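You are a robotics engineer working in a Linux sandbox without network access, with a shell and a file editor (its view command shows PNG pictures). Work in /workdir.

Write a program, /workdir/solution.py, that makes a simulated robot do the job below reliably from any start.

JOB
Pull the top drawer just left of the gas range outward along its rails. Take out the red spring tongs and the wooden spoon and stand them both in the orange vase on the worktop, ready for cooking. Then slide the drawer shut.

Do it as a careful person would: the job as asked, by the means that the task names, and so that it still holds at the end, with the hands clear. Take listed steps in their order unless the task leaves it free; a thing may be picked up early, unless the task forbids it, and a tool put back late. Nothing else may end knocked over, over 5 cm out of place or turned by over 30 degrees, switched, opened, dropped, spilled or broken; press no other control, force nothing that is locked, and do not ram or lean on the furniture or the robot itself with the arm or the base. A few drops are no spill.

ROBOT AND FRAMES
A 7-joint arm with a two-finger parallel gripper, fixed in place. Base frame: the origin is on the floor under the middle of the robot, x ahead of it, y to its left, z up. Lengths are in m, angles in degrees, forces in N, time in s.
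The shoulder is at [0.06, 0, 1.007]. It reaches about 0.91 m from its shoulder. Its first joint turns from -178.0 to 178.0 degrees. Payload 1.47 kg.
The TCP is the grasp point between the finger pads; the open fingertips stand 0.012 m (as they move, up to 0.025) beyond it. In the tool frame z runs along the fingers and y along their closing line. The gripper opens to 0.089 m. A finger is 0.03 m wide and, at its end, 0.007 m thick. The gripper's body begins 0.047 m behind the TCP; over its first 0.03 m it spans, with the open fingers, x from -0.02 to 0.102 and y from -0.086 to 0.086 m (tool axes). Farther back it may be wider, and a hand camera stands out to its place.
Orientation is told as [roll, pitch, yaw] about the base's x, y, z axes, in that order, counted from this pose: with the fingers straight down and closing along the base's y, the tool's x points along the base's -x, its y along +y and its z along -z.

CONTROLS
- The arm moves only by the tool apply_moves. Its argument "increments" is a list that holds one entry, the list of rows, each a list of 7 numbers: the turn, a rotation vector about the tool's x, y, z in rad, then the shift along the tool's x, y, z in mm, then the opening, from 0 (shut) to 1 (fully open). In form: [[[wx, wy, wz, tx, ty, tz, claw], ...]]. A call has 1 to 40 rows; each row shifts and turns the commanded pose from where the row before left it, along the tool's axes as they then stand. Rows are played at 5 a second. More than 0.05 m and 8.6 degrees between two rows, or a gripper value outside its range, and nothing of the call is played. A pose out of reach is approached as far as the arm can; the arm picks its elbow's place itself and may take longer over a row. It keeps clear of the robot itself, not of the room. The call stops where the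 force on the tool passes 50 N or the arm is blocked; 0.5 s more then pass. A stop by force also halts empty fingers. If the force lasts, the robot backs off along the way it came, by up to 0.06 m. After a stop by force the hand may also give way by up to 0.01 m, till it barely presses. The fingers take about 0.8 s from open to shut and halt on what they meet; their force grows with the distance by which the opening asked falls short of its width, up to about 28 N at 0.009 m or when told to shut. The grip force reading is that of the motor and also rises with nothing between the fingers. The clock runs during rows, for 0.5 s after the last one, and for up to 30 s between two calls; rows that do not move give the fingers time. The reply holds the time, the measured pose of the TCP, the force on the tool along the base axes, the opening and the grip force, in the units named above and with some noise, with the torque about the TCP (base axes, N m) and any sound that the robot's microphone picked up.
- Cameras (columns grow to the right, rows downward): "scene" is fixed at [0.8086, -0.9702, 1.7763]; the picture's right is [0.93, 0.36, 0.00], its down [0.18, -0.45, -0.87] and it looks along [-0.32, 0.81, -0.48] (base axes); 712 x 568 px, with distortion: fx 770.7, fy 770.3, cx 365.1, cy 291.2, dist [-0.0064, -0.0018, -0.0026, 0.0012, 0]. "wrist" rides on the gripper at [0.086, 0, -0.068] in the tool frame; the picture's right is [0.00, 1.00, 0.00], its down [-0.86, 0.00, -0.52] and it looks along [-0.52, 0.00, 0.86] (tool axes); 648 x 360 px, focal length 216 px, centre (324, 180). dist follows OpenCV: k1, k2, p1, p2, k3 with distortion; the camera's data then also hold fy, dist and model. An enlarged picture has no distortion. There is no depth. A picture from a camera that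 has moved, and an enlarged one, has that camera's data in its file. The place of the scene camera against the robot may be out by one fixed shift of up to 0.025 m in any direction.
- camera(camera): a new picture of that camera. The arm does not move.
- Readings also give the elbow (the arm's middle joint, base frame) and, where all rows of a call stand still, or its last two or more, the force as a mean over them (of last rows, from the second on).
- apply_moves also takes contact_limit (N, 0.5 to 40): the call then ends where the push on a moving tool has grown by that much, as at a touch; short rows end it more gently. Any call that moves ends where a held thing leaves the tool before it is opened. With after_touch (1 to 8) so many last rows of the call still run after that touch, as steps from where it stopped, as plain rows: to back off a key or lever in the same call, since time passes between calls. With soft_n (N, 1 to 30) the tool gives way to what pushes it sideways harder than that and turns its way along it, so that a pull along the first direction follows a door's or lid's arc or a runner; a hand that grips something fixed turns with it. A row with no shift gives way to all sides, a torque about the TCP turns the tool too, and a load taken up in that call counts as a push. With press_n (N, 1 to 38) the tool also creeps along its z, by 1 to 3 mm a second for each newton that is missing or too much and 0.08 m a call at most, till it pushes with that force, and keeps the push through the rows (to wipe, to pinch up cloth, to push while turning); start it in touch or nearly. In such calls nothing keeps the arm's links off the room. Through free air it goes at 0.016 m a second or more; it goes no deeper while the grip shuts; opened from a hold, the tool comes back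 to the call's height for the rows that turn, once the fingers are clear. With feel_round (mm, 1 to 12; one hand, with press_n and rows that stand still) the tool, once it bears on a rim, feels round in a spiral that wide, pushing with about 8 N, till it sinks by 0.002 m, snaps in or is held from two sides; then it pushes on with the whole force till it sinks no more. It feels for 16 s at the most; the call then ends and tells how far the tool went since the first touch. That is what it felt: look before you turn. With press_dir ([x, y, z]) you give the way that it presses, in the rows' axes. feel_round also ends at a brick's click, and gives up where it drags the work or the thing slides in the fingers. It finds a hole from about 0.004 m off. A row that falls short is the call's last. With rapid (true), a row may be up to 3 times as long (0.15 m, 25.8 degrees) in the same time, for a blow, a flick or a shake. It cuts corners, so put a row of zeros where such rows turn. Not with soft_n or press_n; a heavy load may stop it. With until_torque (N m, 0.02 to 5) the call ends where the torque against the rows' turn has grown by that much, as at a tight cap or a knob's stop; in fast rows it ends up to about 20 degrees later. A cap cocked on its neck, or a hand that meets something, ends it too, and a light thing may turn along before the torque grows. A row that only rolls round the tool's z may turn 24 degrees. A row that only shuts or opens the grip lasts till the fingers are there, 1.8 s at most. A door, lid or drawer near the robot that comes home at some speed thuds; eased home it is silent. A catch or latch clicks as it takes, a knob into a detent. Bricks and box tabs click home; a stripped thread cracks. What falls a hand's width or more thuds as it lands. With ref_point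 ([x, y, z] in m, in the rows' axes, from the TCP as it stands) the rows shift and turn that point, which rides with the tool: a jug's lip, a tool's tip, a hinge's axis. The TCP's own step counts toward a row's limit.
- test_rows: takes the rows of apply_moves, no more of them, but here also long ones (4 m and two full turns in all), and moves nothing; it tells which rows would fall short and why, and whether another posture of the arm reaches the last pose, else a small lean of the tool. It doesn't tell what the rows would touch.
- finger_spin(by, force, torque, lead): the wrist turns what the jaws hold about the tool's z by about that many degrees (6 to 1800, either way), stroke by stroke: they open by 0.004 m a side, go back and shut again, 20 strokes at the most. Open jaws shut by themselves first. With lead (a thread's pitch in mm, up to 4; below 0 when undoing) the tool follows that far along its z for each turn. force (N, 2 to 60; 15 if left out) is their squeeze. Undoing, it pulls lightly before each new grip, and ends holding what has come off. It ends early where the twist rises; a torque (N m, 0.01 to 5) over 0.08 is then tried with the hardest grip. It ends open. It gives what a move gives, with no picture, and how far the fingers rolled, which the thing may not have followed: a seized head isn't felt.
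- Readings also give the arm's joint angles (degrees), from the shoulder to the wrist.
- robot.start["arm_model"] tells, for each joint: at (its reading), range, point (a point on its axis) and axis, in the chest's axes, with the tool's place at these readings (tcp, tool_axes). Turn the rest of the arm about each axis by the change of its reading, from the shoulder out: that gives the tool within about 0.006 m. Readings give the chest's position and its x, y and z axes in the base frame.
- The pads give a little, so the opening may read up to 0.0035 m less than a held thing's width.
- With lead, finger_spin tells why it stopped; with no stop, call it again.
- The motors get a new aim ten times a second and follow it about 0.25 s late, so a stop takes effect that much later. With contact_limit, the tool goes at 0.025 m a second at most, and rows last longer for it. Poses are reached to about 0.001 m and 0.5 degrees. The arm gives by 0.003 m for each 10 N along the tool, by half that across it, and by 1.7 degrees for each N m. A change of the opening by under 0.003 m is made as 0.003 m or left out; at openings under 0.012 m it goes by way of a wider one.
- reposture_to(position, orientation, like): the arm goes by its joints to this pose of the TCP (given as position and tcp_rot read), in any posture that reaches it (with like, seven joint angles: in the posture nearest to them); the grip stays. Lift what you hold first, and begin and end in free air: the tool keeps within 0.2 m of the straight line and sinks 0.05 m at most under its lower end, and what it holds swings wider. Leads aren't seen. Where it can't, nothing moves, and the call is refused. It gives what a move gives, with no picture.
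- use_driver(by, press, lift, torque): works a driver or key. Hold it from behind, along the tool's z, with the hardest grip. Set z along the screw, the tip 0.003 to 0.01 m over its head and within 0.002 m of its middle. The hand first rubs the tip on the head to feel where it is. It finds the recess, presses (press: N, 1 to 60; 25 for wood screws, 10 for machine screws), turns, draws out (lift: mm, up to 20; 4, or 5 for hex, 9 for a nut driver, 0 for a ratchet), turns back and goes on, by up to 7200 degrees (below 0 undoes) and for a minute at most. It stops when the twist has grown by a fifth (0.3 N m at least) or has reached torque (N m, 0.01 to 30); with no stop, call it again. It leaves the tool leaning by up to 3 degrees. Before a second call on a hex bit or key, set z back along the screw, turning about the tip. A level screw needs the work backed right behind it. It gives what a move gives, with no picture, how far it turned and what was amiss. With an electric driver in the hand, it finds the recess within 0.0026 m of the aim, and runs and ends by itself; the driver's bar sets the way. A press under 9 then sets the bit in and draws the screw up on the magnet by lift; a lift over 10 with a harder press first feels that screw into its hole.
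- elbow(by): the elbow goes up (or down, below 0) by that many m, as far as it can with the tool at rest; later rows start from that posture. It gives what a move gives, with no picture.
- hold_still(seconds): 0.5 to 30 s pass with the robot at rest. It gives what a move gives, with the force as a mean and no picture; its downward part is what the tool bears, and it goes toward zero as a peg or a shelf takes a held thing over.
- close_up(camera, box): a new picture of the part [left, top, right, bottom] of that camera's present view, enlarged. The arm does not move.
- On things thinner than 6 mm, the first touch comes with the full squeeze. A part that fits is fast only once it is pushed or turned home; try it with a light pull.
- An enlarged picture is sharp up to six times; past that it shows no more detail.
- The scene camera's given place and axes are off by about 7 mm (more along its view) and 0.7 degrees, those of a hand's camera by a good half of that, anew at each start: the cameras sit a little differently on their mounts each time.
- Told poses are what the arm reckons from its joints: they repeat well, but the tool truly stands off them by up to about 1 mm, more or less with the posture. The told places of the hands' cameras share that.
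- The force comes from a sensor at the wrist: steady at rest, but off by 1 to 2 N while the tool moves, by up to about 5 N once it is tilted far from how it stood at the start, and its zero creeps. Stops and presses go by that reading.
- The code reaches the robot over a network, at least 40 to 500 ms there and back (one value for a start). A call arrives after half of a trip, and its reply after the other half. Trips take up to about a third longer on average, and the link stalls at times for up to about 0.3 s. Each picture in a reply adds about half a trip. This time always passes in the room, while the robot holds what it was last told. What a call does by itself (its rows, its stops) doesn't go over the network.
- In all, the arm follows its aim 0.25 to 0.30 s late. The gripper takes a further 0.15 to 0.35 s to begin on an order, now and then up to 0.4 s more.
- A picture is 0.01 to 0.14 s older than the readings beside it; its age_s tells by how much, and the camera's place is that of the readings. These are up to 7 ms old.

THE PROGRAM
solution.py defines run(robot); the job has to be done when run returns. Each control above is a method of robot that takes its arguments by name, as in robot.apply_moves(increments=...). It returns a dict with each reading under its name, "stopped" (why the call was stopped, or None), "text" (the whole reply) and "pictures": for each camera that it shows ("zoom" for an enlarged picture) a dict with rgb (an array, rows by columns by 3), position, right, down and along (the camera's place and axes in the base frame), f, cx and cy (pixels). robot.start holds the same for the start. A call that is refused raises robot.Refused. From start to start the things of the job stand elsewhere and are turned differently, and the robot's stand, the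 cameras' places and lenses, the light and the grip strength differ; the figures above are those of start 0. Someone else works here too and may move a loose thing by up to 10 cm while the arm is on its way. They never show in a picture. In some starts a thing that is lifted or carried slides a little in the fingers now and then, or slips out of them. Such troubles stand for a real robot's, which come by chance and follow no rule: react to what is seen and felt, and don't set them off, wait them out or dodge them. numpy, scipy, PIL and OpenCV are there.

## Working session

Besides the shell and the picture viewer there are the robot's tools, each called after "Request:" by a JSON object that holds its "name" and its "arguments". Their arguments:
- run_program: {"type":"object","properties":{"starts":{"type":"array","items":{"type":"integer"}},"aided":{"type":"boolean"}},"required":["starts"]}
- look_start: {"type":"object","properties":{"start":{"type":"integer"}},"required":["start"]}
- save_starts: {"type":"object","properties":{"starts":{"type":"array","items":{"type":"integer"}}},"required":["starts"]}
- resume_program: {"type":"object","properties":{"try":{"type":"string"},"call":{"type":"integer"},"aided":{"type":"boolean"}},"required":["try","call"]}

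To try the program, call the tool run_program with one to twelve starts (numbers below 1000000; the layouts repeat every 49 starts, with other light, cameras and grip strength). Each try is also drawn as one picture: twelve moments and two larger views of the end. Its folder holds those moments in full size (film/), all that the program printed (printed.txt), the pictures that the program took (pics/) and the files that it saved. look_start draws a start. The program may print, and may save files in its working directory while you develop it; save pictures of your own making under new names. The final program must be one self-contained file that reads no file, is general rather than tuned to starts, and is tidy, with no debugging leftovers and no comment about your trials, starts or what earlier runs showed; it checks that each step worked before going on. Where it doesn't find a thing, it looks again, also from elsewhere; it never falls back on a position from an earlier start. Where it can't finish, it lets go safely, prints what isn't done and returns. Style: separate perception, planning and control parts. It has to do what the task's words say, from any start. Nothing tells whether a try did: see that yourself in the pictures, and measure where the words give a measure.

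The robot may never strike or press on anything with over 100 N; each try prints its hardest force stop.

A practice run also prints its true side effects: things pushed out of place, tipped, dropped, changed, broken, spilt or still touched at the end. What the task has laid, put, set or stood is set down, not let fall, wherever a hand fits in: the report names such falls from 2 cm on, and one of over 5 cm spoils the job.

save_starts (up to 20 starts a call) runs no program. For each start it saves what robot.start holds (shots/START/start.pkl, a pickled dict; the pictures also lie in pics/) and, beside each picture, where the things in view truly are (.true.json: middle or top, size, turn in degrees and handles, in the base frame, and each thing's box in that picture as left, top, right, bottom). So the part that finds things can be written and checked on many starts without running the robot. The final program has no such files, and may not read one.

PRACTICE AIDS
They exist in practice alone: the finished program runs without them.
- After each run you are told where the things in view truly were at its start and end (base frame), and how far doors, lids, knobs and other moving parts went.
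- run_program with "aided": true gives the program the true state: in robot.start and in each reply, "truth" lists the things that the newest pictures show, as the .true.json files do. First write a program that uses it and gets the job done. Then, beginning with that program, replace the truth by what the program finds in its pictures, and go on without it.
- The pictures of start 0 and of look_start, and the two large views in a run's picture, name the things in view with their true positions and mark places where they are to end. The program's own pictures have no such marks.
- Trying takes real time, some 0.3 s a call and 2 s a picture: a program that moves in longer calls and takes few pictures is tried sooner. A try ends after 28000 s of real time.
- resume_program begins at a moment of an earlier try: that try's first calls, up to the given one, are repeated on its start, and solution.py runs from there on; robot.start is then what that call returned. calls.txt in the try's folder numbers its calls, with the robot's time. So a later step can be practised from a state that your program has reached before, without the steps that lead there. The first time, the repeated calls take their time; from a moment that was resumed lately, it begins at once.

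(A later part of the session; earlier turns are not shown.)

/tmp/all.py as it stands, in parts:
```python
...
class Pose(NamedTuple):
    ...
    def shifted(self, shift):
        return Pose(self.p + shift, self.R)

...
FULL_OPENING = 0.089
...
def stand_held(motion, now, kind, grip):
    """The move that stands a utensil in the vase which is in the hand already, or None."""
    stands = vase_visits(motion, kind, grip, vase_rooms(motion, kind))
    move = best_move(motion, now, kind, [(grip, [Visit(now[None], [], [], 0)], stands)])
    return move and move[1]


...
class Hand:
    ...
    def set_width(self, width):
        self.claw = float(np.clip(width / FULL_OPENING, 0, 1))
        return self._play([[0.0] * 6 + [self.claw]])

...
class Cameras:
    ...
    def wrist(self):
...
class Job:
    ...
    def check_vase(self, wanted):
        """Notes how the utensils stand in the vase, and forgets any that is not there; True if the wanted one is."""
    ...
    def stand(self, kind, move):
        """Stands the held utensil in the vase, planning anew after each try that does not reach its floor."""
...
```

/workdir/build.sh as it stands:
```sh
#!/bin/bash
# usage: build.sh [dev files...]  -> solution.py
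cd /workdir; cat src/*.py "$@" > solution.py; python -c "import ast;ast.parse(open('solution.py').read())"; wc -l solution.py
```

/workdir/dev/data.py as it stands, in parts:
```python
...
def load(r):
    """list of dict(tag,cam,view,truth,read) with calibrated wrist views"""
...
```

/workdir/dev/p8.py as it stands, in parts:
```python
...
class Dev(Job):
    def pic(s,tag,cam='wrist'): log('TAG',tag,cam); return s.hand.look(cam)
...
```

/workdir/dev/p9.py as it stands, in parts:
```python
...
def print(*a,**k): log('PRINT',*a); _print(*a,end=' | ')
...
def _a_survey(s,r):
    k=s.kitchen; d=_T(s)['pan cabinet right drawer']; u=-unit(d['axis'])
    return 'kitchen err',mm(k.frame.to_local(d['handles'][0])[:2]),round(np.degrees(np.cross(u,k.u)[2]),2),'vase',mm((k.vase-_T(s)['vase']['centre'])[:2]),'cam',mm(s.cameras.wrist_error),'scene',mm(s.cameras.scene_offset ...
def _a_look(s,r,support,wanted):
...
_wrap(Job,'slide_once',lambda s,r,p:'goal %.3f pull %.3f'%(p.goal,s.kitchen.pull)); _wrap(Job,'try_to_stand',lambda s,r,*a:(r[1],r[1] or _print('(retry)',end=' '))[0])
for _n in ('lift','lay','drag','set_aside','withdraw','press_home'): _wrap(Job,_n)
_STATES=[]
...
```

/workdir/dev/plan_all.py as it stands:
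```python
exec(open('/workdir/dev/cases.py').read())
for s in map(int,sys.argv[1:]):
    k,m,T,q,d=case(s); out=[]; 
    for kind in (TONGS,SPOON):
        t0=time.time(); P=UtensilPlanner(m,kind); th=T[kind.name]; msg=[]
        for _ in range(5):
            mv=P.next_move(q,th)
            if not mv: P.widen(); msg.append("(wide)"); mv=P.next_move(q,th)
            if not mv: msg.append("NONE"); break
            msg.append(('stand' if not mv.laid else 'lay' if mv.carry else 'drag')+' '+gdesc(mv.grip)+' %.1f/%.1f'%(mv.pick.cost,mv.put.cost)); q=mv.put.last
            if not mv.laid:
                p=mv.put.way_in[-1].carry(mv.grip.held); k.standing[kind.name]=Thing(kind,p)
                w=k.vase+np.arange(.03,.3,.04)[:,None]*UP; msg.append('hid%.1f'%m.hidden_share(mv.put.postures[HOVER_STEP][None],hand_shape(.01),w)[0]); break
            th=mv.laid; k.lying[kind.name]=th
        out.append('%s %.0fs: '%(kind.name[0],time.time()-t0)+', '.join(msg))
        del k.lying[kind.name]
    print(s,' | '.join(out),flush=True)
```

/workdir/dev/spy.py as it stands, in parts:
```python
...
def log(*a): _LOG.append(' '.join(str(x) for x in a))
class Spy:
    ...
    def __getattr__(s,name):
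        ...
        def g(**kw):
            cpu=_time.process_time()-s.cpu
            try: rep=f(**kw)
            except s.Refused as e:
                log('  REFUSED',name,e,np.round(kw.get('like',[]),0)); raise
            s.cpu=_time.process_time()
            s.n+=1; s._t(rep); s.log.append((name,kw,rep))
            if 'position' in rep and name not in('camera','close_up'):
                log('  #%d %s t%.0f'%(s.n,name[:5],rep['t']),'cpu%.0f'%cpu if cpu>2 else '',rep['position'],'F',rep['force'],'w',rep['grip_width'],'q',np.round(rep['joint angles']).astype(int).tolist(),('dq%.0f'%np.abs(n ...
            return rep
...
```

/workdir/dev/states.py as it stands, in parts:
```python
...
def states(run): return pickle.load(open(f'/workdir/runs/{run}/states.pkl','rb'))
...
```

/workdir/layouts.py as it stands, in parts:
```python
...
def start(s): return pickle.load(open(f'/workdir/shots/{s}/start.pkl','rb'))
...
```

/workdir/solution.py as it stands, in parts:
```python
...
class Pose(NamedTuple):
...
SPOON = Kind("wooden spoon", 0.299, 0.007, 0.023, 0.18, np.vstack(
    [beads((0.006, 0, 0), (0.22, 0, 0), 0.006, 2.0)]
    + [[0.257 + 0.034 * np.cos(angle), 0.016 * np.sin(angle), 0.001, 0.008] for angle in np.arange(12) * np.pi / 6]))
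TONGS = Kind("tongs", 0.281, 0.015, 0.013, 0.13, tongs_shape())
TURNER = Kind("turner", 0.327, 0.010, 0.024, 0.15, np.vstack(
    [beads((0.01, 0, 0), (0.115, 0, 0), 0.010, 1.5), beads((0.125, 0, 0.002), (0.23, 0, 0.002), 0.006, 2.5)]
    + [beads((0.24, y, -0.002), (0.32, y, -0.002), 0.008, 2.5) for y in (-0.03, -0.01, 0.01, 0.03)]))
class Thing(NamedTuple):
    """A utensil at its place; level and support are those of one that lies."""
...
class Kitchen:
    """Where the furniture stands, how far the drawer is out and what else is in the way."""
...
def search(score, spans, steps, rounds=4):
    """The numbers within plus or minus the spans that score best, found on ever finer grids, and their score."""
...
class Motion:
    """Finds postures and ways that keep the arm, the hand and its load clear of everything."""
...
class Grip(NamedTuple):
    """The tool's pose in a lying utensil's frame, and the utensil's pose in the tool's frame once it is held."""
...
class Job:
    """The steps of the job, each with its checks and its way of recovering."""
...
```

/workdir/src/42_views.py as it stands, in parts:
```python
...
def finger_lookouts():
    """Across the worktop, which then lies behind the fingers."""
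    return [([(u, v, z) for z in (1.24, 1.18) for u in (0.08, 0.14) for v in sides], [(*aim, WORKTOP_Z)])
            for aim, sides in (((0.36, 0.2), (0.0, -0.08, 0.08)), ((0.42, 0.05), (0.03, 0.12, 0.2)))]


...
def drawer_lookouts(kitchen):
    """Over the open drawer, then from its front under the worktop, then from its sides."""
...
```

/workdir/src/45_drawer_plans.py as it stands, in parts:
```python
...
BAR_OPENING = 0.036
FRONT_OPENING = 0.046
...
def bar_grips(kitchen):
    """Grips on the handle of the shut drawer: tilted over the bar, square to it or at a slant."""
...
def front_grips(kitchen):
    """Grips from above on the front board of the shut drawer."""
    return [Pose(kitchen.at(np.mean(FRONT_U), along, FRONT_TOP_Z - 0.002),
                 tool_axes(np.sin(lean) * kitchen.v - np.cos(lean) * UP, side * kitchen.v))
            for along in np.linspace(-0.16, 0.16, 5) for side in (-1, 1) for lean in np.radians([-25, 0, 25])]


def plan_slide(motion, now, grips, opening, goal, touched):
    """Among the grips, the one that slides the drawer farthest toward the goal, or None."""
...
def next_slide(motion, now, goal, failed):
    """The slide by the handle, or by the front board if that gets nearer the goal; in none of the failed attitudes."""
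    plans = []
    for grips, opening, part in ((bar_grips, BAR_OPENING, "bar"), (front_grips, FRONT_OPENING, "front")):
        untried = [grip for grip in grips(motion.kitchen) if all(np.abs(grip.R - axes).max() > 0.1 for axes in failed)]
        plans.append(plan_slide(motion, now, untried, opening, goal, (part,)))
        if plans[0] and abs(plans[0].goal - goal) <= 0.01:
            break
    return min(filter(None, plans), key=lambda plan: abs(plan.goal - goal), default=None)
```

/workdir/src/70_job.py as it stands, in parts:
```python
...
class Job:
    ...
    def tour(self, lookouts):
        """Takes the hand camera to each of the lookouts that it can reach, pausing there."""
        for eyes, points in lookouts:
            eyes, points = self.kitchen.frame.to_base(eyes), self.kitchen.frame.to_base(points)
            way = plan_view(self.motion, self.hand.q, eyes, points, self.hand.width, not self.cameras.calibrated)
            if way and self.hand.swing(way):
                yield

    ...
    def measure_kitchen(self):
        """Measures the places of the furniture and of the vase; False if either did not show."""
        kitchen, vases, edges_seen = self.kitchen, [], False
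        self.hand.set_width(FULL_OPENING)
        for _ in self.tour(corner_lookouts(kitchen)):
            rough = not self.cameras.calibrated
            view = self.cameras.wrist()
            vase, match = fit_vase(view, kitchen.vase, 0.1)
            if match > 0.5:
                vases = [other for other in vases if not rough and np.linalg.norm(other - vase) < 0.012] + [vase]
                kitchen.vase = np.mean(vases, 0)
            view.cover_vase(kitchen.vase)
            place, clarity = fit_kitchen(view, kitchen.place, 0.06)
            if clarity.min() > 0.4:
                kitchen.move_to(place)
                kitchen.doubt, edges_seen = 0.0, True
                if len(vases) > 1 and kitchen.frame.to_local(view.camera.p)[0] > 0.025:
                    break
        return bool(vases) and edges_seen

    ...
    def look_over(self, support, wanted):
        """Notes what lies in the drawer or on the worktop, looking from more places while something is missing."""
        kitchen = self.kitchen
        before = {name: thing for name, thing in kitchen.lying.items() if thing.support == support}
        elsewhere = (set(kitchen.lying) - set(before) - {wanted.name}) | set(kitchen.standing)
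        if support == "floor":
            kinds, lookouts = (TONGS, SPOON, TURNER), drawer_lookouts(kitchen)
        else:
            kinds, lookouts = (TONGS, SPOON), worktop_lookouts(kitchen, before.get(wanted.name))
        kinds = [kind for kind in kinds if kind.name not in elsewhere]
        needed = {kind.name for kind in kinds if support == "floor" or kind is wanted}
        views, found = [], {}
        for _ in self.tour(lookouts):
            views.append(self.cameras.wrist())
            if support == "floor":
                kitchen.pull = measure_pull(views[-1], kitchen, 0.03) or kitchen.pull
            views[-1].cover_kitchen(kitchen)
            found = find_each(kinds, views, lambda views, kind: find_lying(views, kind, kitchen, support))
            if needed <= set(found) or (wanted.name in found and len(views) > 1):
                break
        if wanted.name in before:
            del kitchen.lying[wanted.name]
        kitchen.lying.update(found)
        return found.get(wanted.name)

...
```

```bash
cd /workdir; cat > /tmp/sub.py <<'E'
def sub(f,*pairs):
    s=open('/workdir/'+f).read()
    for a,b in pairs:
        assert s.count(a)==1,(f,a,s.count(a))
        s=s.replace(a,b)
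    open('/workdir/'+f,'w').write(s)
E
cp /tmp/sub.py dev/sub.py; python3 - <<'E'
exec(open('/workdir/dev/sub.py').read())
sub('src/70_job.py',
('''        kitchen, vases, edges_seen = self.kitchen, [], False
        self.hand.set_width(FULL_OPENING)
''','''        kitchen, vases, edges_seen = self.kitchen, [], False
        self.hand.set_width(FULL_OPENING)
        for _ in self.tour(lookout for lookout in finger_lookouts() if not self.cameras.calibrated):
            self.cameras.wrist()
'''),
('''        kitchen = self.kitchen
        self.measure_kitchen()
        for _ in self.tour(drawer_lookouts(kitchen)) if kitchen.pull else ():
''','''        kitchen = self.kitchen
        if kitchen.pull < 0.01:
            self.measure_kitchen()
            return
        for _ in self.tour(drawer_lookouts(kitchen)):
'''))
sub('src/45_drawer_plans.py',
('''        untried = [grip for grip in grips(motion.kitchen) if all(np.abs(grip.R - axes).max() > 0.1 for axes in failed)]
        plans.append(plan_slide(motion, now, untried, opening, goal, (part,)))
''','''        untried = [grip for grip in grips if all(np.abs(grip.R - axes).max() > 0.1 for axes in failed)]
        plans.append(plan_slide(motion, now, untried or grips, opening, goal, (part,)))
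'''),
('''    plans = []
    for grips, opening, part in ((bar_grips, BAR_OPENING, "bar"), (front_grips, FRONT_OPENING, "front")):
''','''    kitchen, plans = motion.kitchen, []
    for part, grips, opening in (("bar", bar_grips(kitchen), BAR_OPENING), ("front", front_grips(kitchen), FRONT_OPENING)):
'''))
E
grep -n -E "^[<>] |#(12[0-9]|13[0-9]|14[0-5]) " runs/015_start112/calls.log | sed -n '/carry_out.*spoon/,$p' | cut -c1-210 | head -42; sed -n '118,142p' runs/015_start112/calls.txt | cut -c1-100
```

```text
77:> carry_out ('wooden spoon', 'lay L75 t-20 c-1 r0', 'cost 3.0 -0.0')
83:> aim
84:< aim [-1, 0, 0]
86:> aim
87:< aim [-1, 0, 0]
91:> lift
93:> lay
99:> track_vase
100:< track_vase (np.float64(0.002), [2, -2])
102:> look_over
104:< look_over ('FOUND', ['worktop', 'pull 0.252 true 0.252', 'tur [-4, -4, 8] tilt0 at [-0.13, 0.11, 0.2, 0.11]', 'woo [0, -1, -1] tilt0 at [0.01, -0.13, 0.16, 0.13]'])
105:> carry_out ('wooden spoon', 'stand L200 t-0 c-1 r0', 'cost -0.0 1.3')
108:> aim
109:< aim [0, 0, 0]
111:> aim
112:< aim [0, 0, 0]
116:> lift
118:> try_to_stand
121:> track_vase
122:< track_vase (np.float64(0.001), [2, -2])
124:> track_vase
125:< track_vase (np.float64(0.001), [2, -2])
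126:> held_now
127:< held_now ('', 'foot moved', [-12, 0, 9], 'foot-vase', [-5, -10, 210], 'true handle in model', [78, 0, 5], 'true foot z', 1.105)
128:< try_to_stand False
129:< carry_out RAISES it cannot be stood in the vase as it is held
131:> set_aside
132:> held_now
133:< held_now ('', 'foot moved', [-1, 0, -2], 'foot-vase', [1, -15, 197], 'true handle in model', [88, 0, -1], 'true foot z', 1.105)
134:> lay
142:> track_vase
143:< track_vase (np.float64(0.001), [2, -2])
145:> look_over
147:< look_over ('FOUND', ['worktop', 'pull 0.252 true 0.252', 'tur [-4, -4, 8] tilt0 at [-0.13, 0.11, 0.2, 0.11]', 'woo [-1, 0, 0] tilt0 at [0.05, -0.15, 0.05, 0.15]'])
148:> carry_out ('wooden spoon', 'stand L200 t10 c-1 r0', 'cost -0.0 1.1')
151:> aim
152:< aim [0, 0, 0]
154:> aim
155:< aim RAISES it does not lie where it was seen
158:< carry_out RAISES it does not lie where it was seen
160:> track_vase
161:< track_vase (np.float64(0.001), [2, -2])
118 312.3 s apply_moves
119 312.8 s close_up
120 315.2 s apply_moves
121 317.0 s reposture_to
122 317.5 s camera
123 326.1 s apply_moves
124 329.0 s reposture_to
125 331.9 s reposture_to
126 332.4 s camera
127 336.4 s apply_moves
128 336.9 s camera
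129 340.4 s apply_moves
130 341.6 s apply_moves
131 343.5 s apply_moves
132 349.1 s apply_moves
133 350.5 s reposture_to
134 352.8 s reposture_to
135 355.1 s reposture_to
136 355.6 s close_up
137 358.3 s apply_moves
138 358.8 s close_up
139 359.7 s camera
140 369.4 s apply_moves
141 369.8 s close_up
142 370.6 s camera
```

```bash
cd /workdir; cat > dev/mkresume.py <<'E'
"""usage: mkresume.py RUN STATE_INDEX body.py -> solution.py that restores a Job (job, kind, grip) and runs the body"""
import sys,pickle,base64,zlib,re,subprocess,numpy as np
run,i,body=sys.argv[1],int(sys.argv[2]),sys.argv[3]
L=pickle.load(open(f'/workdir/runs/{run}/log.pkl','rb')); S=pickle.load(open(f'/workdir/runs/{run}/states.pkl','rb'))[i]
st={k:v for k,v in L[0][2].items() if k not in('pictures','truth')}; pic={**L[0][2]['pictures']['scene']}; pic['rgb']=np.zeros_like(pic['rgb']); st['pictures']={'scene':pic}
sv=[l for l in open(f'/workdir/runs/{run}/calls.log') if l.startswith('< survey')][0]
cam,sc=(np.array(eval(re.search(r"'%s', (\[.*?\])"%k,sv).group(1)))/1e3 for k in('cam','scene'))
T={}
for c,k,rep in L:
    for t in rep.get('truth',[]) or []: T.setdefault(t['name'],t)
blob=base64.b64encode(zlib.compress(pickle.dumps((st,S,cam,sc,T)))).decode()
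open('/tmp/resume.py','w').write(f'''
import base64,zlib
def _run(robot):
    st,S,cam,sc,T=_pickle.loads(zlib.decompress(base64.b64decode("{blob}")))
    robot.truth={{**T,**robot.truth}}; robot.start={{**st,**{{k:v for k,v in robot.start.items() if k!='pictures'}}}}
    job=Job(robot); job.home=np.radians(st['joint angles']); K={{k.name:k for k in (TONGS,SPOON,TURNER)}}
    k=job.kitchen=Kitchen(S['place'],S['vase']); k.pull=S['pull']
    k.lying={{n:Thing(K[n],Pose(*p)) for n,p in S['lying'].items()}}; k.standing={{n:Thing(K[n],Pose(*p)) for n,p in S['standing'].items()}}
    job.motion=Motion(job.hand.arm,k,np.array(st['pictures']['scene']['position'])); job.cameras.wrist_error=cam; job.cameras.scene_offset=sc; job.cameras.calibrated=True
    g=S.get('grip'); grip=g and Grip(Pose(*g[0]),Pose(*g[1]),*g[2:]); kind=K[S['kind']]
    if job.hand.width<.03 and grip: job.hand.claw=0.0
'''+''.join('    '+l for l in open(body)))
subprocess.run(['./build.sh','dev/spy.py','dev/p9.py','/tmp/resume.py'])
E
python3 - <<'E'
import pickle
for i,S in enumerate(pickle.load(open('/workdir/runs/015_start112/states.pkl','rb'))): print(i,S['what'],S['kind'],S['line'],S['ok'],list(S['lying']))
E
grep -n -E "#135 |#140 " runs/015_start112/calls.log | cut -c1-60
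sed -i "s/rep\['force'\],'w'/rep['force'],'T',rep['torque'] if 'contact_limit' in kw else '','w'/" dev/spy.py
sed -i "s/for _n in ('lift','lay','drag','set_aside','withdraw','press_home')/for _n in ('lift','lay','drag','set_aside','withdraw','press_home','lower','find_drawer')/" dev/p9.py
sed -i "s/'cam',mm(s.cameras.wrist_error)/'cal',s.cameras.calibrated,'cam',mm(s.cameras.wrist_error)/" dev/p9.py
```

```text
0 move tongs 26 False ['tongs', 'wooden spoon', 'turner']
1 move tongs 32 True ['wooden spoon', 'turner', 'tongs']
2 move wooden spoon 76 True ['turner', 'wooden spoon']
3 move wooden spoon 104 True ['turner', 'wooden spoon']
4 held wooden spoon 128 False ['turner']
5 move wooden spoon 147 True ['turner', 'wooden spoon']
6 move wooden spoon 165 True ['turner', 'wooden spoon']
7 held wooden spoon 195 True ['turner']
8 held wooden spoon 209 True ['turner']
9 held wooden spoon 223 True ['turner']
10 held wooden spoon 237 True ['turner']
11 held wooden spoon 261 True ['turner']
12 held wooden spoon 271 True ['turner']
13 move wooden spoon 289 True ['turner', 'wooden spoon']
14 held wooden spoon 327 True ['turner']
183:  #135 repos t355  [0.1829, 0.62, 1.3036] F [-1.0, -0.6,
191:  #140 apply t369  [0.1612, 0.7402, 1.1426] F [-0.6, -0.
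```

```bash
cd /workdir; cat > /tmp/body.py <<'E'
t=k.standing['tongs']; k.standing['tongs']=Thing(TONGS,t.pose.shifted(0.008*t.pose.R[:,1]))
move=stand_held(job.motion,job.hand.q,kind,grip)
job.stand(kind,move)
print(job.check_vase(kind))
E
python3 dev/mkresume.py 015_start112 7 /tmp/body.py
```

```text
2556 solution.py
```

Request:
{"name": "resume_program", "arguments": {"try": "015_start112", "call": 135, "aided": true}}

```text
start 112: the program ran to its end; ended at 441 s after 36 calls; force stops 0; side effects: none; picture: runs/016_start112/film.png
truly, at the start (base frame, m): pan cabinet right drawer middle [0.247, 0.659, 0.77], slid to 0.0 (shut 0.0, open 0.4); vase middle [0.118, 0.776, 1.0], turned 141.0 degrees
truly, at the end (base frame, m): pan cabinet right drawer middle [0.247, 0.408, 0.77], slid to 0.2516 (shut 0.0, open 0.4); tongs middle [0.1, 0.771, 1.059], turned 127.0 degrees; vase middle [0.118, 0.776, 1.0], turned 140.0 degrees; wooden spoon middle [0.128, 0.755, 1.061], turned -51.0 degrees; rubber glove middle [-0.145, 0.458, 0.905]
truly, parts that move: pan cabinet right drawer slides from 0 (shut) to 400 (open) mm: 0 at the start, 0 to 251.7 on the way, 251.6 at the end; left front burner knob turns from 0 (shut) to 180 (open) degrees: 0 at the start, 0 to 0 on the way, 0 at the end; left rear burner knob turns from 0 (shut) to 180 (open) degrees: 0 at the start, 0 to 0 on the way, 0 at the end; pan cabinet right door turns from 0 (shut) to 100 (open) degrees: 0 at the start, 0 to 0 on the way, 0 at the end; pan cabinet left drawer slides from 0 (shut) to 400 (open) mm: 0 at the start, 0 to 0 on the way, 0 at the end
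(retry) True |
```

```bash
cd /workdir; sed -E 's/q \[[^]]*\]//; s/the force on the tool changed.*//' runs/016_start112/calls.log | cut -c1-190
```

```text
> try_to_stand
  #1 repos t361 cpu4 [0.1791, 0.6127, 1.301] F [-1.1, -0.3, -0.8] T  w 0.0119  dq2   
> track_vase
< track_vase (np.float64(0.0), [2, -2])
  #3 apply t364  [0.1274, 0.685, 1.3016] F [-1.0, -0.3, -0.6] T  w 0.0119     
> track_vase
< track_vase (np.float64(0.0), [2, -2])
> held_now
< held_now ('', 'foot moved', [3, 1, 10], 'foot-vase', [-11, -17, 199], 'true handle in model', [88, -1, 5], 'true foot z', 1.104)
  #6 apply t368  [0.1304, 0.6896, 1.304] F [-0.2, -0.7, -1.1] T  w 0.0119     
> track_vase
< track_vase (np.float64(0.001), [2, -2])
> held_now
< held_now ('', 'foot moved', [1, -2, 8], 'foot-vase', [-3, -27, 196], 'true handle in model', [88, -2, 4], 'true foot z', 1.102)
> lower
  #9 apply t379  [0.143, 0.7317, 1.1469] F [-0.1, 0.6, 0.6] T [0.29, -0.08, -0.22] w 0.0115   {'contact_limit': 3} STOP stopped in row 11: 
  #10 apply t380  [0.1456, 0.7343, 1.1506] F [-0.7, -0.4, -0.8] T  w 0.0115     
  #11 apply t382  [0.1457, 0.7357, 1.1457] F [-1.6, -0.4, 0.0] T [0.06, 0.18, -0.08] w 0.0115   {'contact_limit': 3} STOP stopped in row 2: 
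  #12 apply t383  [0.143, 0.7348, 1.1482] F [-0.6, -0.2, -1.9] T  w 0.0115     
  #13 apply t385  [0.1407, 0.7352, 1.1458] F [-1.3, 0.2, -0.4] T [0.09, 0.08, -0.11] w 0.0115   {'contact_limit': 3} STOP stopped in row 2: 
> held_now
< held_now ('', 'foot moved', [0, 0, 0], 'foot-vase', [-14, 7, 38], 'true handle in model', [88, 1, 4], 'true foot z', 0.947)
  #16 apply t391  [0.1854, 0.617, 1.3038] F [-0.8, -0.2, -1.0] T  w 0.0115     
< try_to_stand False
> try_to_stand
  #17 repos t398 cpu4 [0.1481, 0.6002, 1.2998] F [-0.9, -0.4, -0.6] T  w 0.0115  dq4   
> track_vase
< track_vase (np.float64(0.0), [2, -2])
  #19 apply t401  [0.1234, 0.6872, 1.3015] F [-0.9, -1.0, -0.2] T  w 0.0115     
> track_vase
< track_vase (np.float64(0.001), [2, -2])
> held_now
< held_now ('', 'foot moved', [1, 0, 6], 'foot-vase', [-7, -14, 198], 'true handle in model', [88, 0, 6], 'true foot z', 1.104)
> lower
  #22 apply t410  [0.1444, 0.7413, 1.188] F [-0.4, 0.5, -0.6] T [0.18, -0.13, -0.17] w 0.0115   {'contact_limit': 3} STOP stopped in row 9: 
  #23 apply t412  [0.1449, 0.7446, 1.1915] F [0.0, 0.1, -0.8] T  w 0.0115     
  #24 apply t416  [0.1395, 0.7522, 1.1161] F [-0.1, 0.5, 0.4] T [0.21, 0.0, -0.12] w 0.0112   {'contact_limit': 3} STOP stopped in row 5: 
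> held_now
< held_now ('', 'foot moved', [4, 2, 12], 'foot-vase', [-25, 4, 6], 'true handle in model', [88, 1, 4], 'true foot z', 0.914)
  #27 apply t420  [0.1385, 0.7517, 1.1164] F [-0.9, -0.5, -0.1] T  w 0.0259     
  #28 apply t423  [0.1692, 0.6404, 1.1343] F [-0.8, -0.6, -0.5] T  w 0.0259     
< try_to_stand True
> check_vase
  #29 apply t425  [0.169, 0.6408, 1.1347] F [-1.1, -0.5, -0.3] T  w 0.0889     
  #30 repos t427  [0.1529, 0.58, 1.125] F [-1.0, -0.7, 0.0] T  w 0.0889  dq1   
> track_vase
< track_vase (np.float64(0.001), [2, -2])
  #33 repos t436 cpu4 [0.0053, 0.5889, 1.1249] F [-0.4, -0.5, -0.2] T  w 0.0889  dq8   
  #34 repos t439  [0.035, 0.6378, 1.22] F [-0.7, -0.4, 0.1] T  w 0.0889  dq6   
> track_vase
< track_vase (np.float64(0.002), [2, -2])
< check_vase [('ton', 'foot', [18, -36, 5], 'handle', [117, -5, -5], [0.925, 1.194]), ('woo', 'foot', [-28, 15, 6], 'handle', [91, -7, -1], [0.912, 1.21])]
PRINT True
```

```bash
cd /workdir; ./build.sh dev/spy.py dev/p9.py; cp solution.py /tmp/sol017.py; rm -rf /tmp/src017; cp -r src /tmp/src017; OMP_NUM_THREADS=1 timeout 500 python3 dev/plan_all.py 37 41 43
```

```text
2541 solution.py
37 t 9s: lay L95 y15 t-42 c-1 r24 3.5/0.7, stand L205 y26 t-0 c1 r0 -0.0/0.4, hid0.0 | w 14s: lay L15 y0 t-10 c-1 r0 2.3/-0.0, stand L200 y0 t-0 c1 r0 -0.0/2.0, hid0.1
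41 t 8s: stand L205 y-26 t-0 c1 r0 4.7/0.7, hid0.0 | w 14s: lay L135 y0 t-30 c-1 r0 3.5/-0.0, stand L190 y0 t10 c-1 r0 -0.0/1.1, hid0.0
43 t 14s: drag L35 y0 t-10 c-1 r0 4.5/4.5, lay L115 y-17 t-30 c-1 r0 2.1/-0.0, stand L195 y25 t-0 c-1 r0 0.0/0.3, hid0.0 | w 18s: lay L15 y0 t-0 c-1 r0 1.6/0.4, stand L200 y0 t-0 c-1 r0 -0.0/1.9, hid0.0
```

Request:
{"name": "run_program", "arguments": {"starts": [81,85,87,88,89,91,95,96,97,86,90,92], "aided": true}}

```text
start 81: the program ran to its end; ended at 352 s after 156 calls; force stops 0; side effects: none; picture: runs/017_start81/film.png
truly, at the start (base frame, m): pan cabinet right drawer middle [0.859, 0.053, 0.77], slid to 0.0 (shut 0.0, open 0.4); vase middle [0.725, 0.236, 1.0], turned -149.0 degrees
truly, at the end (base frame, m): pan cabinet right drawer middle [0.859, 0.053, 0.77], slid to 0.0 (shut 0.0, open 0.4); tongs middle [0.727, 0.254, 1.061], turned 41.0 degrees; vase middle [0.725, 0.236, 1.0], turned -149.0 degrees; wooden spoon middle [0.713, 0.231, 1.066], turned 10.0 degrees
truly, parts that move: pan cabinet right drawer slides from 0 (shut) to 400 (open) mm: 0 at the start, 0 to 387.3 on the way, 0 at the end; left front burner knob turns from 0 (shut) to 180 (open) degrees: 0 at the start, 0 to 0 on the way, 0 at the end; pan cabinet left drawer slides from 0 (shut) to 400 (open) mm: 0 at the start, 0 to 0 on the way, 0 at the end; pan cabinet right door turns from 0 (shut) to 100 (open) degrees: 0 at the start, 0 to 0 on the way, 0 at the end; left rear burner knob turns from 0 (shut) to 180 (open) degrees: 0 at the start, 0 to 0 on the way, 0 at the end
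T:stand L205 t-0 W:drag L135 t-10 W:stand L200 t-0 The wooden spoon: it does not lie where it was seen | W:stand L200 t-10 (retry) Done: the tongs and the spoon stand in the vase, and the drawer is shut. |

start 85: the program ran to its end; ended at 649 s after 284 calls; force stops 0; side effects: none; picture: runs/017_start85/film.png
truly, at the start (base frame, m): pan cabinet right drawer middle [0.746, 0.398, 0.77], slid to 0.0 (shut 0.0, open 0.4); vase middle [0.776, 0.328, 1.0], turned -93.0 degrees
truly, at the end (base frame, m): pan cabinet right drawer middle [0.746, 0.398, 0.77], slid to 0.0 (shut 0.0, open 0.4); tongs middle [0.779, 0.34, 1.058], turned 42.0 degrees; vase middle [0.776, 0.326, 1.0], turned -98.0 degrees; wooden spoon middle [0.762, 0.334, 1.059], turned 139.0 degrees
truly, parts that move: pan cabinet right drawer slides from 0 (shut) to 400 (open) mm: 0 at the start, 0 to 385.5 on the way, 0 at the end; left front burner knob turns from 0 (shut) to 180 (open) degrees: 0 at the start, 0 to 0 on the way, 0 at the end; left rear burner knob turns from 0 (shut) to 180 (open) degrees: 0 at the start, 0 to 0 on the way, 0 at the end; pan cabinet right door turns from 0 (shut) to 100 (open) degrees: 0 at the start, 0 to 0 on the way, 0 at the end; plate cupboard right door turns from 0 (shut) to 100 (open) degrees: 0 at the start, 0 to 0 on the way, 0 at the end
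T:stand L195 t10 W:drag L115 t-0 W:stand L200 t-10 The wooden spoon: stopped in row 4: the held thing left the tool; the commanded pose is now the measured one | W:stand L200 t-0 The wooden spoon: it does not lie where it was seen | W:stand L200 t-0 (retry) (retry) (retry) (retry) (retry) (retry) The wooden spoon: it does not reach the vase's floor | W:stand L200 t-10 (retry) The wooden spoon: it cannot be stood in the vase as it is held | W:stand L190 t-0 (retry) (retry) Done: the tongs and the spoon stand in the vase, and the drawer is shut. |

start 87: the program ran to its end; ended at 271 s after 123 calls; force stops 0; side effects: none; picture: runs/017_start87/film.png
truly, at the start (base frame, m): pan cabinet right drawer middle [0.759, 0.353, 0.77], slid to 0.0 (shut 0.0, open 0.4); vase middle [0.868, 0.271, 1.0], turned 21.0 degrees
truly, at the end (base frame, m): pan cabinet right drawer middle [0.759, 0.353, 0.77], slid to 0.0 (shut 0.0, open 0.4); tongs middle [0.866, 0.288, 1.063], turned 37.0 degrees; vase middle [0.868, 0.271, 1.0], turned 21.0 degrees; wooden spoon middle [0.86, 0.251, 1.058], turned -124.0 degrees
truly, parts that move: pan cabinet right drawer slides from 0 (shut) to 400 (open) mm: 0 at the start, 0 to 385.8 on the way, 0 at the end; left front burner knob turns from 0 (shut) to 180 (open) degrees: 0 at the start, 0 to 0 on the way, 0 at the end; left rear burner knob turns from 0 (shut) to 180 (open) degrees: 0 at the start, 0 to 0 on the way, 0 at the end; oven temperature knob turns from 0 (shut) to 260 (open) degrees: 0 at the start, 0 to 0 on the way, 0 at the end; pan cabinet right door turns from 0 (shut) to 100 (open) degrees: 0 at the start, 0 to 0 on the way, 0 at the end; oven light key slides from 0 (shut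) to 2 (open) mm: -0 at the start, -0 to -0 on the way, -0 at the end
T:stand L205 t-0 W:drag L135 t-0 W:stand L200 t-0 Done: the tongs and the spoon stand in the vase, and the drawer is shut. |

start 88: the program ran to its end; ended at 345 s after 148 calls; force stops 0; side effects: none; picture: runs/017_start88/film.png
truly, at the start (base frame, m): pan cabinet right drawer middle [0.64, 0.575, 0.77], slid to 0.0 (shut 0.0, open 0.4); vase middle [0.459, 0.528, 1.0], turned 54.0 degrees
truly, at the end (base frame, m): pan cabinet right drawer middle [0.64, 0.575, 0.77], slid to 0.0 (shut 0.0, open 0.4); tongs middle [0.459, 0.545, 1.062], turned 32.0 degrees; vase middle [0.459, 0.528, 1.0], turned 54.0 degrees; wooden spoon middle [0.447, 0.51, 1.058], turned -140.0 degrees
truly, parts that move: pan cabinet right drawer slides from 0 (shut) to 400 (open) mm: 0 at the start, 0 to 384.7 on the way, 0 at the end; left front burner knob turns from 0 (shut) to 180 (open) degrees: 0 at the start, 0 to 0 on the way, 0 at the end; left rear burner knob turns from 0 (shut) to 180 (open) degrees: 0 at the start, 0 to 0 on the way, 0 at the end; oven temperature knob turns from 0 (shut) to 260 (open) degrees: 0 at the start, 0 to 0 on the way, 0 at the end; pan cabinet right door turns from 0 (shut) to 100 (open) degrees: 0 at the start, 0 to 0 on the way, 0 at the end; pan cabinet left drawer slides from 0 (shut) to 400 (open) mm: 0 at the start, 0 to 0 on the way, 0 at the end
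T:stand L195 t-10 W:drag L135 t-0 W:stand L200 t-10 Done: the tongs and the spoon stand in the vase, and the drawer is shut. |

start 89: the program ran to its end; ended at 219 s after 106 calls; force stops 0; side effects: none; picture: runs/017_start89/film.png
truly, at the start (base frame, m): pan cabinet right drawer middle [0.746, 0.469, 0.77], slid to 0.0 (shut 0.0, open 0.4); vase middle [0.506, 0.546, 1.0], turned -148.0 degrees
truly, at the end (base frame, m): pan cabinet right drawer middle [0.746, 0.469, 0.77], slid to 0.0 (shut 0.0, open 0.4); tongs middle [0.491, 0.554, 1.062], turned 90.0 degrees; vase middle [0.506, 0.546, 1.0], turned -148.0 degrees; wooden spoon middle [0.512, 0.527, 1.058], turned -81.0 degrees
truly, parts that move: pan cabinet right drawer slides from 0 (shut) to 400 (open) mm: 0 at the start, 0 to 392.1 on the way, 0 at the end; left front burner knob turns from 0 (shut) to 180 (open) degrees: 0 at the start, 0 to 0 on the way, 0 at the end; left rear burner knob turns from 0 (shut) to 180 (open) degrees: 0 at the start, 0 to 0 on the way, 0 at the end; pan cabinet right door turns from 0 (shut) to 100 (open) degrees: 0 at the start, 0 to 0 on the way, 0 at the end; pan cabinet left drawer slides from 0 (shut) to 400 (open) mm: 0 at the start, 0 to 0 on the way, 0 at the end
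T:stand L195 t-0 W:stand L200 t-0 Done: the tongs and the spoon stand in the vase, and the drawer is shut. |

start 91: the program ran to its end; ended at 342 s after 141 calls; force stops 0; side effects: none; picture: runs/017_start91/film.png
truly, at the start (base frame, m): pan cabinet right drawer middle [0.716, -0.216, 0.77], slid to 0.0 (shut 0.0, open 0.4); vase middle [0.775, -0.338, 1.0], turned -9.0 degrees
truly, at the end (base frame, m): pan cabinet right drawer middle [0.716, -0.216, 0.77], slid to 0.0 (shut 0.0, open 0.4); tongs middle [0.788, -0.345, 1.058], turned -71.0 degrees; vase middle [0.775, -0.338, 1.0], turned -9.0 degrees; wooden spoon middle [0.766, -0.32, 1.058], turned 111.0 degrees
truly, parts that move: pan cabinet right drawer slides from 0 (shut) to 400 (open) mm: 0 at the start, 0 to 375.2 on the way, 0 at the end; left front burner knob turns from 0 (shut) to 180 (open) degrees: 0 at the start, 0 to 0 on the way, 0 at the end; left rear burner knob turns from 0 (shut) to 180 (open) degrees: 0 at the start, 0 to 0 on the way, 0 at the end; pan cabinet right door turns from 0 (shut) to 100 (open) degrees: 0 at the start, 0 to 0 on the way, 0 at the end
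T:drag L135 t-20 T:stand L205 t-0 W:drag L95 t-0 W:stand L190 t-0 Done: the tongs and the spoon stand in the vase, and the drawer is shut. |

start 95: the program ran to its end; ended at 404 s after 169 calls; force stops 0; side effects: none; picture: runs/017_start95/film.png
truly, at the start (base frame, m): pan cabinet right drawer middle [0.64, 0.434, 0.77], slid to 0.0 (shut 0.0, open 0.4); vase middle [0.543, 0.348, 1.0], turned -73.0 degrees
truly, at the end (base frame, m): pan cabinet right drawer middle [0.64, 0.434, 0.77], slid to 0.0 (shut 0.0, open 0.4); tongs middle [0.558, 0.355, 1.059], turned -35.0 degrees; vase middle [0.543, 0.348, 1.0], turned -74.0 degrees; wooden spoon middle [0.55, 0.358, 1.066], turned 52.0 degrees
truly, parts that move: pan cabinet right drawer slides from 0 (shut) to 400 (open) mm: 0 at the start, 0 to 306.2 on the way, 0 at the end; left front burner knob turns from 0 (shut) to 180 (open) degrees: 0 at the start, 0 to 0 on the way, 0 at the end; left rear burner knob turns from 0 (shut) to 180 (open) degrees: 0 at the start, 0 to 0 on the way, 0 at the end; pan cabinet right door turns from 0 (shut) to 100 (open) degrees: 0 at the start, 0 to 0 on the way, 0 at the end; pan cabinet left drawer slides from 0 (shut) to 400 (open) mm: 0 at the start, 0 to 0 on the way, 0 at the end
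T:lay L135 t-10 T:stand L205 t-20 W:lay L115 t-10 The wooden spoon: stopped in row 7: the force on the tool changed by as much as was asked; the commanded pose now lies on the row's line, as far along as the tool got | W:lay L95 t-10 W:stand L200 t-20 (retry) Done: the tongs and the spoon stand in the vase, and the drawer is shut. |

start 96: the program ran to its end; ended at 332 s after 148 calls; force stops 0; side effects: none; picture: runs/017_start96/film.png
truly, at the start (base frame, m): pan cabinet right drawer middle [0.809, -0.197, 0.77], slid to 0.0 (shut 0.0, open 0.4); vase middle [0.655, -0.341, 1.0], turned -176.0 degrees
truly, at the end (base frame, m): pan cabinet right drawer middle [0.809, -0.197, 0.77], slid to 0.0 (shut 0.0, open 0.4); tongs middle [0.664, -0.326, 1.061], turned 12.0 degrees; vase middle [0.655, -0.341, 1.0], turned -176.0 degrees; wooden spoon middle [0.635, -0.34, 1.057], turned 176.0 degrees
truly, parts that move: pan cabinet right drawer slides from 0 (shut) to 400 (open) mm: 0 at the start, 0 to 374.4 on the way, 0 at the end; left front burner knob turns from 0 (shut) to 180 (open) degrees: 0 at the start, 0 to 0 on the way, 0 at the end; left rear burner knob turns from 0 (shut) to 180 (open) degrees: 0 at the start, 0 to 0 on the way, 0 at the end; pan cabinet right door turns from 0 (shut) to 100 (open) degrees: 0 at the start, 0 to 0 on the way, 0 at the end; oven temperature knob turns from 0 (shut) to 260 (open) degrees: 0 at the start, 0 to 0 on the way, 0 at the end; pan cabinet left drawer slides from 0 (shut) to 400 (open) mm: 0 at the start, 0 to 0 on the way, 0 at the end
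T:drag L135 t-20 T:stand L205 t-0 W:drag L135 t-0 W:stand L200 t-0 Done: the tongs and the spoon stand in the vase, and the drawer is shut. |

start 97: the program ran to its end; ended at 333 s after 172 calls; force stops 0; side effects: none; picture: runs/017_start97/film.png
truly, at the start (base frame, m): pan cabinet right drawer middle [0.809, -0.197, 0.77], slid to 0.0 (shut 0.0, open 0.4); vase middle [0.682, -0.163, 1.0], turned 135.0 degrees
truly, at the end (base frame, m): pan cabinet right drawer middle [0.809, -0.197, 0.77], slid to 0.0 (shut 0.0, open 0.4); tongs middle [0.695, -0.15, 1.064], turned -15.0 degrees; vase middle [0.682, -0.163, 1.0], turned 135.0 degrees; wooden spoon middle [0.701, -0.162, 1.058], turned -1.0 degrees
truly, parts that move: pan cabinet right drawer slides from 0 (shut) to 400 (open) mm: 0 at the start, 0 to 371.4 on the way, 0 at the end; left front burner knob turns from 0 (shut) to 180 (open) degrees: 0 at the start, 0 to 0 on the way, 0 at the end; pan cabinet right door turns from 0 (shut) to 100 (open) degrees: 0 at the start, 0 to 0 on the way, 0 at the end; left rear burner knob turns from 0 (shut) to 180 (open) degrees: 0 at the start, 0 to 0 on the way, 0 at the end
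T:stand L205 t-0 W:drag L135 t-10 W:stand L200 t-10 (retry) (retry) (retry) (retry) (retry) Done: the tongs and the spoon stand in the vase, and the drawer is shut. |

start 86: the program ran to its end; ended at 407 s after 159 calls; force stops 0; side effects: none; picture: runs/017_start86/film.png
truly, at the start (base frame, m): pan cabinet right drawer middle [0.609, 0.403, 0.77], slid to 0.0 (shut 0.0, open 0.4); vase middle [0.689, 0.316, 1.0], turned -36.0 degrees; left rear burner knob middle [0.355, -0.022, 0.866], turned to 0.0 degrees (shut 0.0, open 180.0); extra large burner cap middle [0.55, 0.003, 0.931], turned -90.0 degrees; left front burner knob middle [0.355, 0.071, 0.866], turned to 0.0 degrees (shut 0.0, open 180.0)
truly, at the end (base frame, m): pan cabinet right drawer middle [0.609, 0.403, 0.77], slid to 0.0 (shut 0.0, open 0.4); tongs middle [0.673, 0.325, 1.062], turned 93.0 degrees; vase middle [0.689, 0.316, 1.0], turned -35.0 degrees; wooden spoon middle [0.673, 0.297, 1.061], turned -125.0 degrees; left rear burner knob middle [0.355, -0.022, 0.866], turned to 0.0 degrees (shut 0.0, open 180.0); extra large burner cap middle [0.55, 0.003, 0.931], turned -90.0 degrees; left front burner knob middle [0.355, 0.071, 0.866], turned to 0.0 degrees (shut 0.0, open 180.0)
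truly, parts that move: pan cabinet right drawer slides from 0 (shut) to 400 (open) mm: 0 at the start, 0 to 253.8 on the way, 0 at the end; left rear burner knob turns from 0 (shut) to 180 (open) degrees: 0 at the start, 0 to 0 on the way, 0 at the end; left front burner knob turns from 0 (shut) to 180 (open) degrees: 0 at the start, 0 to 0 on the way, 0 at the end; pan cabinet right door turns from 0 (shut) to 100 (open) degrees: 0 at the start, 0 to 0 on the way, 0 at the end; pan cabinet left drawer slides from 0 (shut) to 400 (open) mm: 0 at the start, 0 to 0 on the way, 0 at the end; oven light key slides from 0 (shut) to 2 (open) mm: -0 at the start, -0 to -0 on the way, -0 at the end
T:lay L95 t-42 T:stand L205 t-0 The tongs: it does not lie where it was seen | T:stand L205 t-10 W:lay L15 t-10 W:stand L200 t-0 Done: the tongs and the spoon stand in the vase, and the drawer is shut. |

start 90: the program ran to its end; ended at 445 s after 179 calls; force stops 0; side effects: none; picture: runs/017_start90/film.png
truly, at the start (base frame, m): pan cabinet right drawer middle [0.428, 0.575, 0.77], slid to 0.0 (shut 0.0, open 0.4); vase middle [0.515, 0.637, 1.0], turned -112.0 degrees; left front burner knob middle [0.484, 0.16, 0.866], turned to 0.0 degrees (shut 0.0, open 180.0)
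truly, at the end (base frame, m): pan cabinet right drawer middle [0.428, 0.575, 0.77], slid to 0.0 (shut 0.0, open 0.4); tongs middle [0.521, 0.655, 1.063], turned 20.0 degrees; vase middle [0.515, 0.637, 1.0], turned -112.0 degrees; wooden spoon middle [0.495, 0.635, 1.058], turned -173.0 degrees; left front burner knob middle [0.484, 0.16, 0.866], turned to 0.0 degrees (shut 0.0, open 180.0)
truly, parts that move: pan cabinet right drawer slides from 0 (shut) to 400 (open) mm: 0 at the start, 0 to 247 on the way, 0 at the end; left front burner knob turns from 0 (shut) to 180 (open) degrees: 0 at the start, 0 to 0 on the way, 0 at the end; left rear burner knob turns from 0 (shut) to 180 (open) degrees: 0 at the start, 0 to 0 on the way, 0 at the end; pan cabinet right door turns from 0 (shut) to 100 (open) degrees: 0 at the start, 0 to 0 on the way, 0 at the end; pan cabinet left drawer slides from 0 (shut) to 400 (open) mm: 0 at the start, 0 to 0 on the way, 0 at the end; plate cupboard right door turns from 0 (shut) to 100 (open) degrees: 0 at the start, 0 to 0 on the way, 0 at the end
T:stand L250 t-0 W:drag L55 t-0 W:lay L15 t15 The wooden spoon: stopped in row 3: the held thing left the tool; the commanded pose is now the measured one | W:lay L145 t-25 W:stand L200 t-0 Done: the tongs and the spoon stand in the vase, and the drawer is shut. |

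start 92: the program ran to its end; ended at 511 s after 218 calls; force stops 0; side effects: none; picture: runs/017_start92/film.png
truly, at the start (base frame, m): pan cabinet right drawer middle [0.357, 0.716, 0.77], slid to 0.0 (shut 0.0, open 0.4); vase middle [0.447, 0.708, 1.0], turned -156.0 degrees
truly, at the end (base frame, m): pan cabinet right drawer middle [0.357, 0.716, 0.77], slid to 0.0 (shut 0.0, open 0.4); tongs middle [0.437, 0.723, 1.059], turned 60.0 degrees; vase middle [0.447, 0.708, 1.0], turned -156.0 degrees; wooden spoon middle [0.44, 0.689, 1.057], turned -116.0 degrees
truly, parts that move: pan cabinet right drawer slides from 0 (shut) to 400 (open) mm: 0 at the start, 0 to 300 on the way, 0 at the end; left front burner knob turns from 0 (shut) to 180 (open) degrees: 0 at the start, 0 to 0 on the way, 0 at the end; left rear burner knob turns from 0 (shut) to 180 (open) degrees: 0 at the start, 0 to 0 on the way, 0 at the end; pan cabinet right door turns from 0 (shut) to 100 (open) degrees: 0 at the start, 0 to 0 on the way, 0 at the end
T:drag L35 t-10 T:lay L115 t-30 T:stand L205 t-0 W:drag L15 t-0 W:drag L75 t-0 W:lay L115 t-0 W:stand L200 t-10 The wooden spoon: stopped in row 2: the held thing left the tool; the commanded pose is now the measured one | W:stand L200 t-10 (retry) Done: the tongs and the spoon stand in the vase, and the drawer is shut. |
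```

```bash
cd /workdir; for s in 81 85 87 88 89 91 95 96 97 86 90 92; do grep -h "< survey" runs/017_start$s/calls.log | sed 's/np.float64//'; done; short(){ sed -E "s/q \[[^]]*\]//; s/the force on the tool changed.*//; s/np.float64//; s/\{'contact_limit': 3\}//; s/true handle in model/hdl/; s/ +/ /g"; }; sed -n '/< check_vase/,$p' runs/017_start97/calls.log | grep -E "check_vase \[|< held_now|contact_limit': 3|< try_to|carry_out" | short | cut -c1-170
```

```text
< survey ('kitchen err', [-1, 0], (-0.02), 'vase', [0, 2], 'cal', np.True_, 'cam', [2, -2, -5, -3], 'scene', [0, -4, 3])
< survey ('kitchen err', [-1, -2], (-0.19), 'vase', [1, 1], 'cal', np.True_, 'cam', [4, -1, -2, -3], 'scene', [0, 15, -7])
< survey ('kitchen err', [-2, 0], (-0.03), 'vase', [3, -2], 'cal', np.True_, 'cam', [0, -2, 1, -4], 'scene', [4, -6, 6])
< survey ('kitchen err', [-3, -1], (0.14), 'vase', [-1, -1], 'cal', np.True_, 'cam', [-2, 6, 0, -2], 'scene', [4, -7, 3])
< survey ('kitchen err', [1, -1], (-0.23), 'vase', [-1, -2], 'cal', np.True_, 'cam', [-1, -2, 2, 3], 'scene', [-5, 0, -4])
< survey ('kitchen err', [1, 1], (0.05), 'vase', [-2, 3], 'cal', np.True_, 'cam', [1, -1, 7, 8], 'scene', [11, 16, -16])
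< survey ('kitchen err', [-1, -2], (0.14), 'vase', [-1, 1], 'cal', np.True_, 'cam', [-3, -5, -2, 2], 'scene', [-4, 14, 9])
< survey ('kitchen err', [0, 0], (0.03), 'vase', [-1, -1], 'cal', np.True_, 'cam', [2, 4, 4, 4], 'scene', [21, -21, 19])
< survey ('kitchen err', [-3, 0], (-0.15), 'vase', [2, -1], 'cal', np.True_, 'cam', [3, -1, 4, -1], 'scene', [12, 9, 16])
< survey ('kitchen err', [-2, 1], (-0.03), 'vase', [2, -1], 'cal', np.True_, 'cam', [0, -4, -1, 5], 'scene', [13, -5, 12])
< survey ('kitchen err', [-2, 2], (0.21), 'vase', [1, 2], 'cal', np.True_, 'cam', [2, 1, -4, 1], 'scene', [7, 3, 7])
< survey ('kitchen err', [-1, 3], (0.12), 'vase', [0, -2], 'cal', np.True_, 'cam', [-4, -4, -2, 1], 'scene', [7, -34, 18])
< check_vase [('ton', 'foot', [-11, 14, 4], 'handle', [115, 5, 2], [0.928, 1.198])]
> carry_out ('wooden spoon', 'drag L135 t-10 c-1 r0', 'cost 0.5 0.5')
 #64 apply t126 [0.5284, -0.1717, 0.7605] F [-0.5, 0.0, 0.4] T [0.04, -0.04, 0.01] w 0.0256 STOP stopped in row 4: 
> carry_out ('wooden spoon', 'stand L200 t-10 c-1 r0', 'cost 0.6 2.1')
 #79 apply t163 [0.4903, -0.1718, 0.7603] F [0.1, 0.0, -0.3] T [0.01, 0.0, 0.0] w 0.0264 STOP stopped in row 4: 
< held_now ('', 'foot moved', [-7, 1, 0], 'foot-vase', [-15, 4, 202], 'hdl', [85, -1, 1], 'true foot z', 1.105)
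< try_to_stand False
< held_now ('', 'foot moved', [1, 0, -1], 'foot-vase', [-11, 3, 188], 'hdl', [94, -1, 1], 'true foot z', 1.106)
 #99 apply t208 [0.6675, -0.1424, 1.1418] F [-0.4, -0.3, -0.4] T [0.03, 0.01, 0.08] w 0.0112 STOP stopped in row 13: 
< held_now ('', 'foot moved', [-1, 0, -4], 'foot-vase', [-23, 12, 32], 'hdl', [92, 0, 1], 'true foot z', 0.946)
< try_to_stand False
< held_now ('', 'foot moved', [-6, -1, -3], 'foot-vase', [9, -3, 201], 'hdl', [87, -1, 1], 'true foot z', 1.112)
< try_to_stand False
< held_now ('', 'foot moved', [3, -1, -6], 'foot-vase', [-11, 1, 188], 'hdl', [96, 1, 0], 'true foot z', 1.108)
 #116 apply t243 [0.6609, -0.1541, 1.151] F [-0.2, 0.1, -0.7] T [0.12, -0.01, 0.08] w 0.0112 STOP stopped in row 14: 
 #118 apply t245 [0.6619, -0.1506, 1.1463] F [0.1, -0.3, -0.1] T [0.03, -0.04, 0.09] w 0.0108 STOP stopped in row 2: 
 #120 apply t247 [0.6656, -0.1516, 1.1468] F [0.3, -0.1, -0.3] T [0.03, -0.08, 0.04] w 0.0108 STOP stopped in row 1: 
 #122 apply t249 [0.6693, -0.1517, 1.1465] F [0.4, 0.1, -0.2] T [0.05, -0.08, 0.03] w 0.0108 STOP stopped in row 1: 
< held_now ('', 'foot moved', [-3, -1, -4], 'foot-vase', [-11, 4, 40], 'hdl', [92, 1, 2], 'true foot z', 0.955)
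< try_to_stand False
< held_now ('', 'foot moved', [-10, 0, -7], 'foot-vase', [-14, 6, 201], 'hdl', [83, 0, 2], 'true foot z', 1.103)
< try_to_stand False
< held_now ('', 'foot moved', [6, -1, -14], 'foot-vase', [-15, 3, 180], 'hdl', [100, 0, -1], 'true foot z', 1.104)
< held_now ('', 'foot moved', [0, 0, -12], 'foot-vase', [-11, 0, 202], 'hdl', [95, 0, -1], 'true foot z', 1.121)
 #141 apply t287 [0.6609, -0.1506, 1.1394] F [-0.1, -0.2, 0.0] T [-0.01, -0.02, 0.06] w 0.0108 STOP stopped in row 13: 
 #143 apply t288 [0.664, -0.151, 1.1397] F [-0.2, -0.1, -0.2] T [0.02, 0.03, 0.02] w 0.0108 STOP stopped in row 1: 
< held_now ('', 'foot moved', [-6, 0, -2], 'foot-vase', [-12, -4, 35], 'hdl', [87, 0, 9], 'true foot z', 0.945)
< try_to_stand True
< check_vase [('ton', 'foot', [-26, 10, 4], 'handle', [118, 1, 8], [0.928, 1.199]), ('woo', 'foot', [-30, 5, 0], 'handle', [92, 7, -2], [0.911, 1.205])]
```

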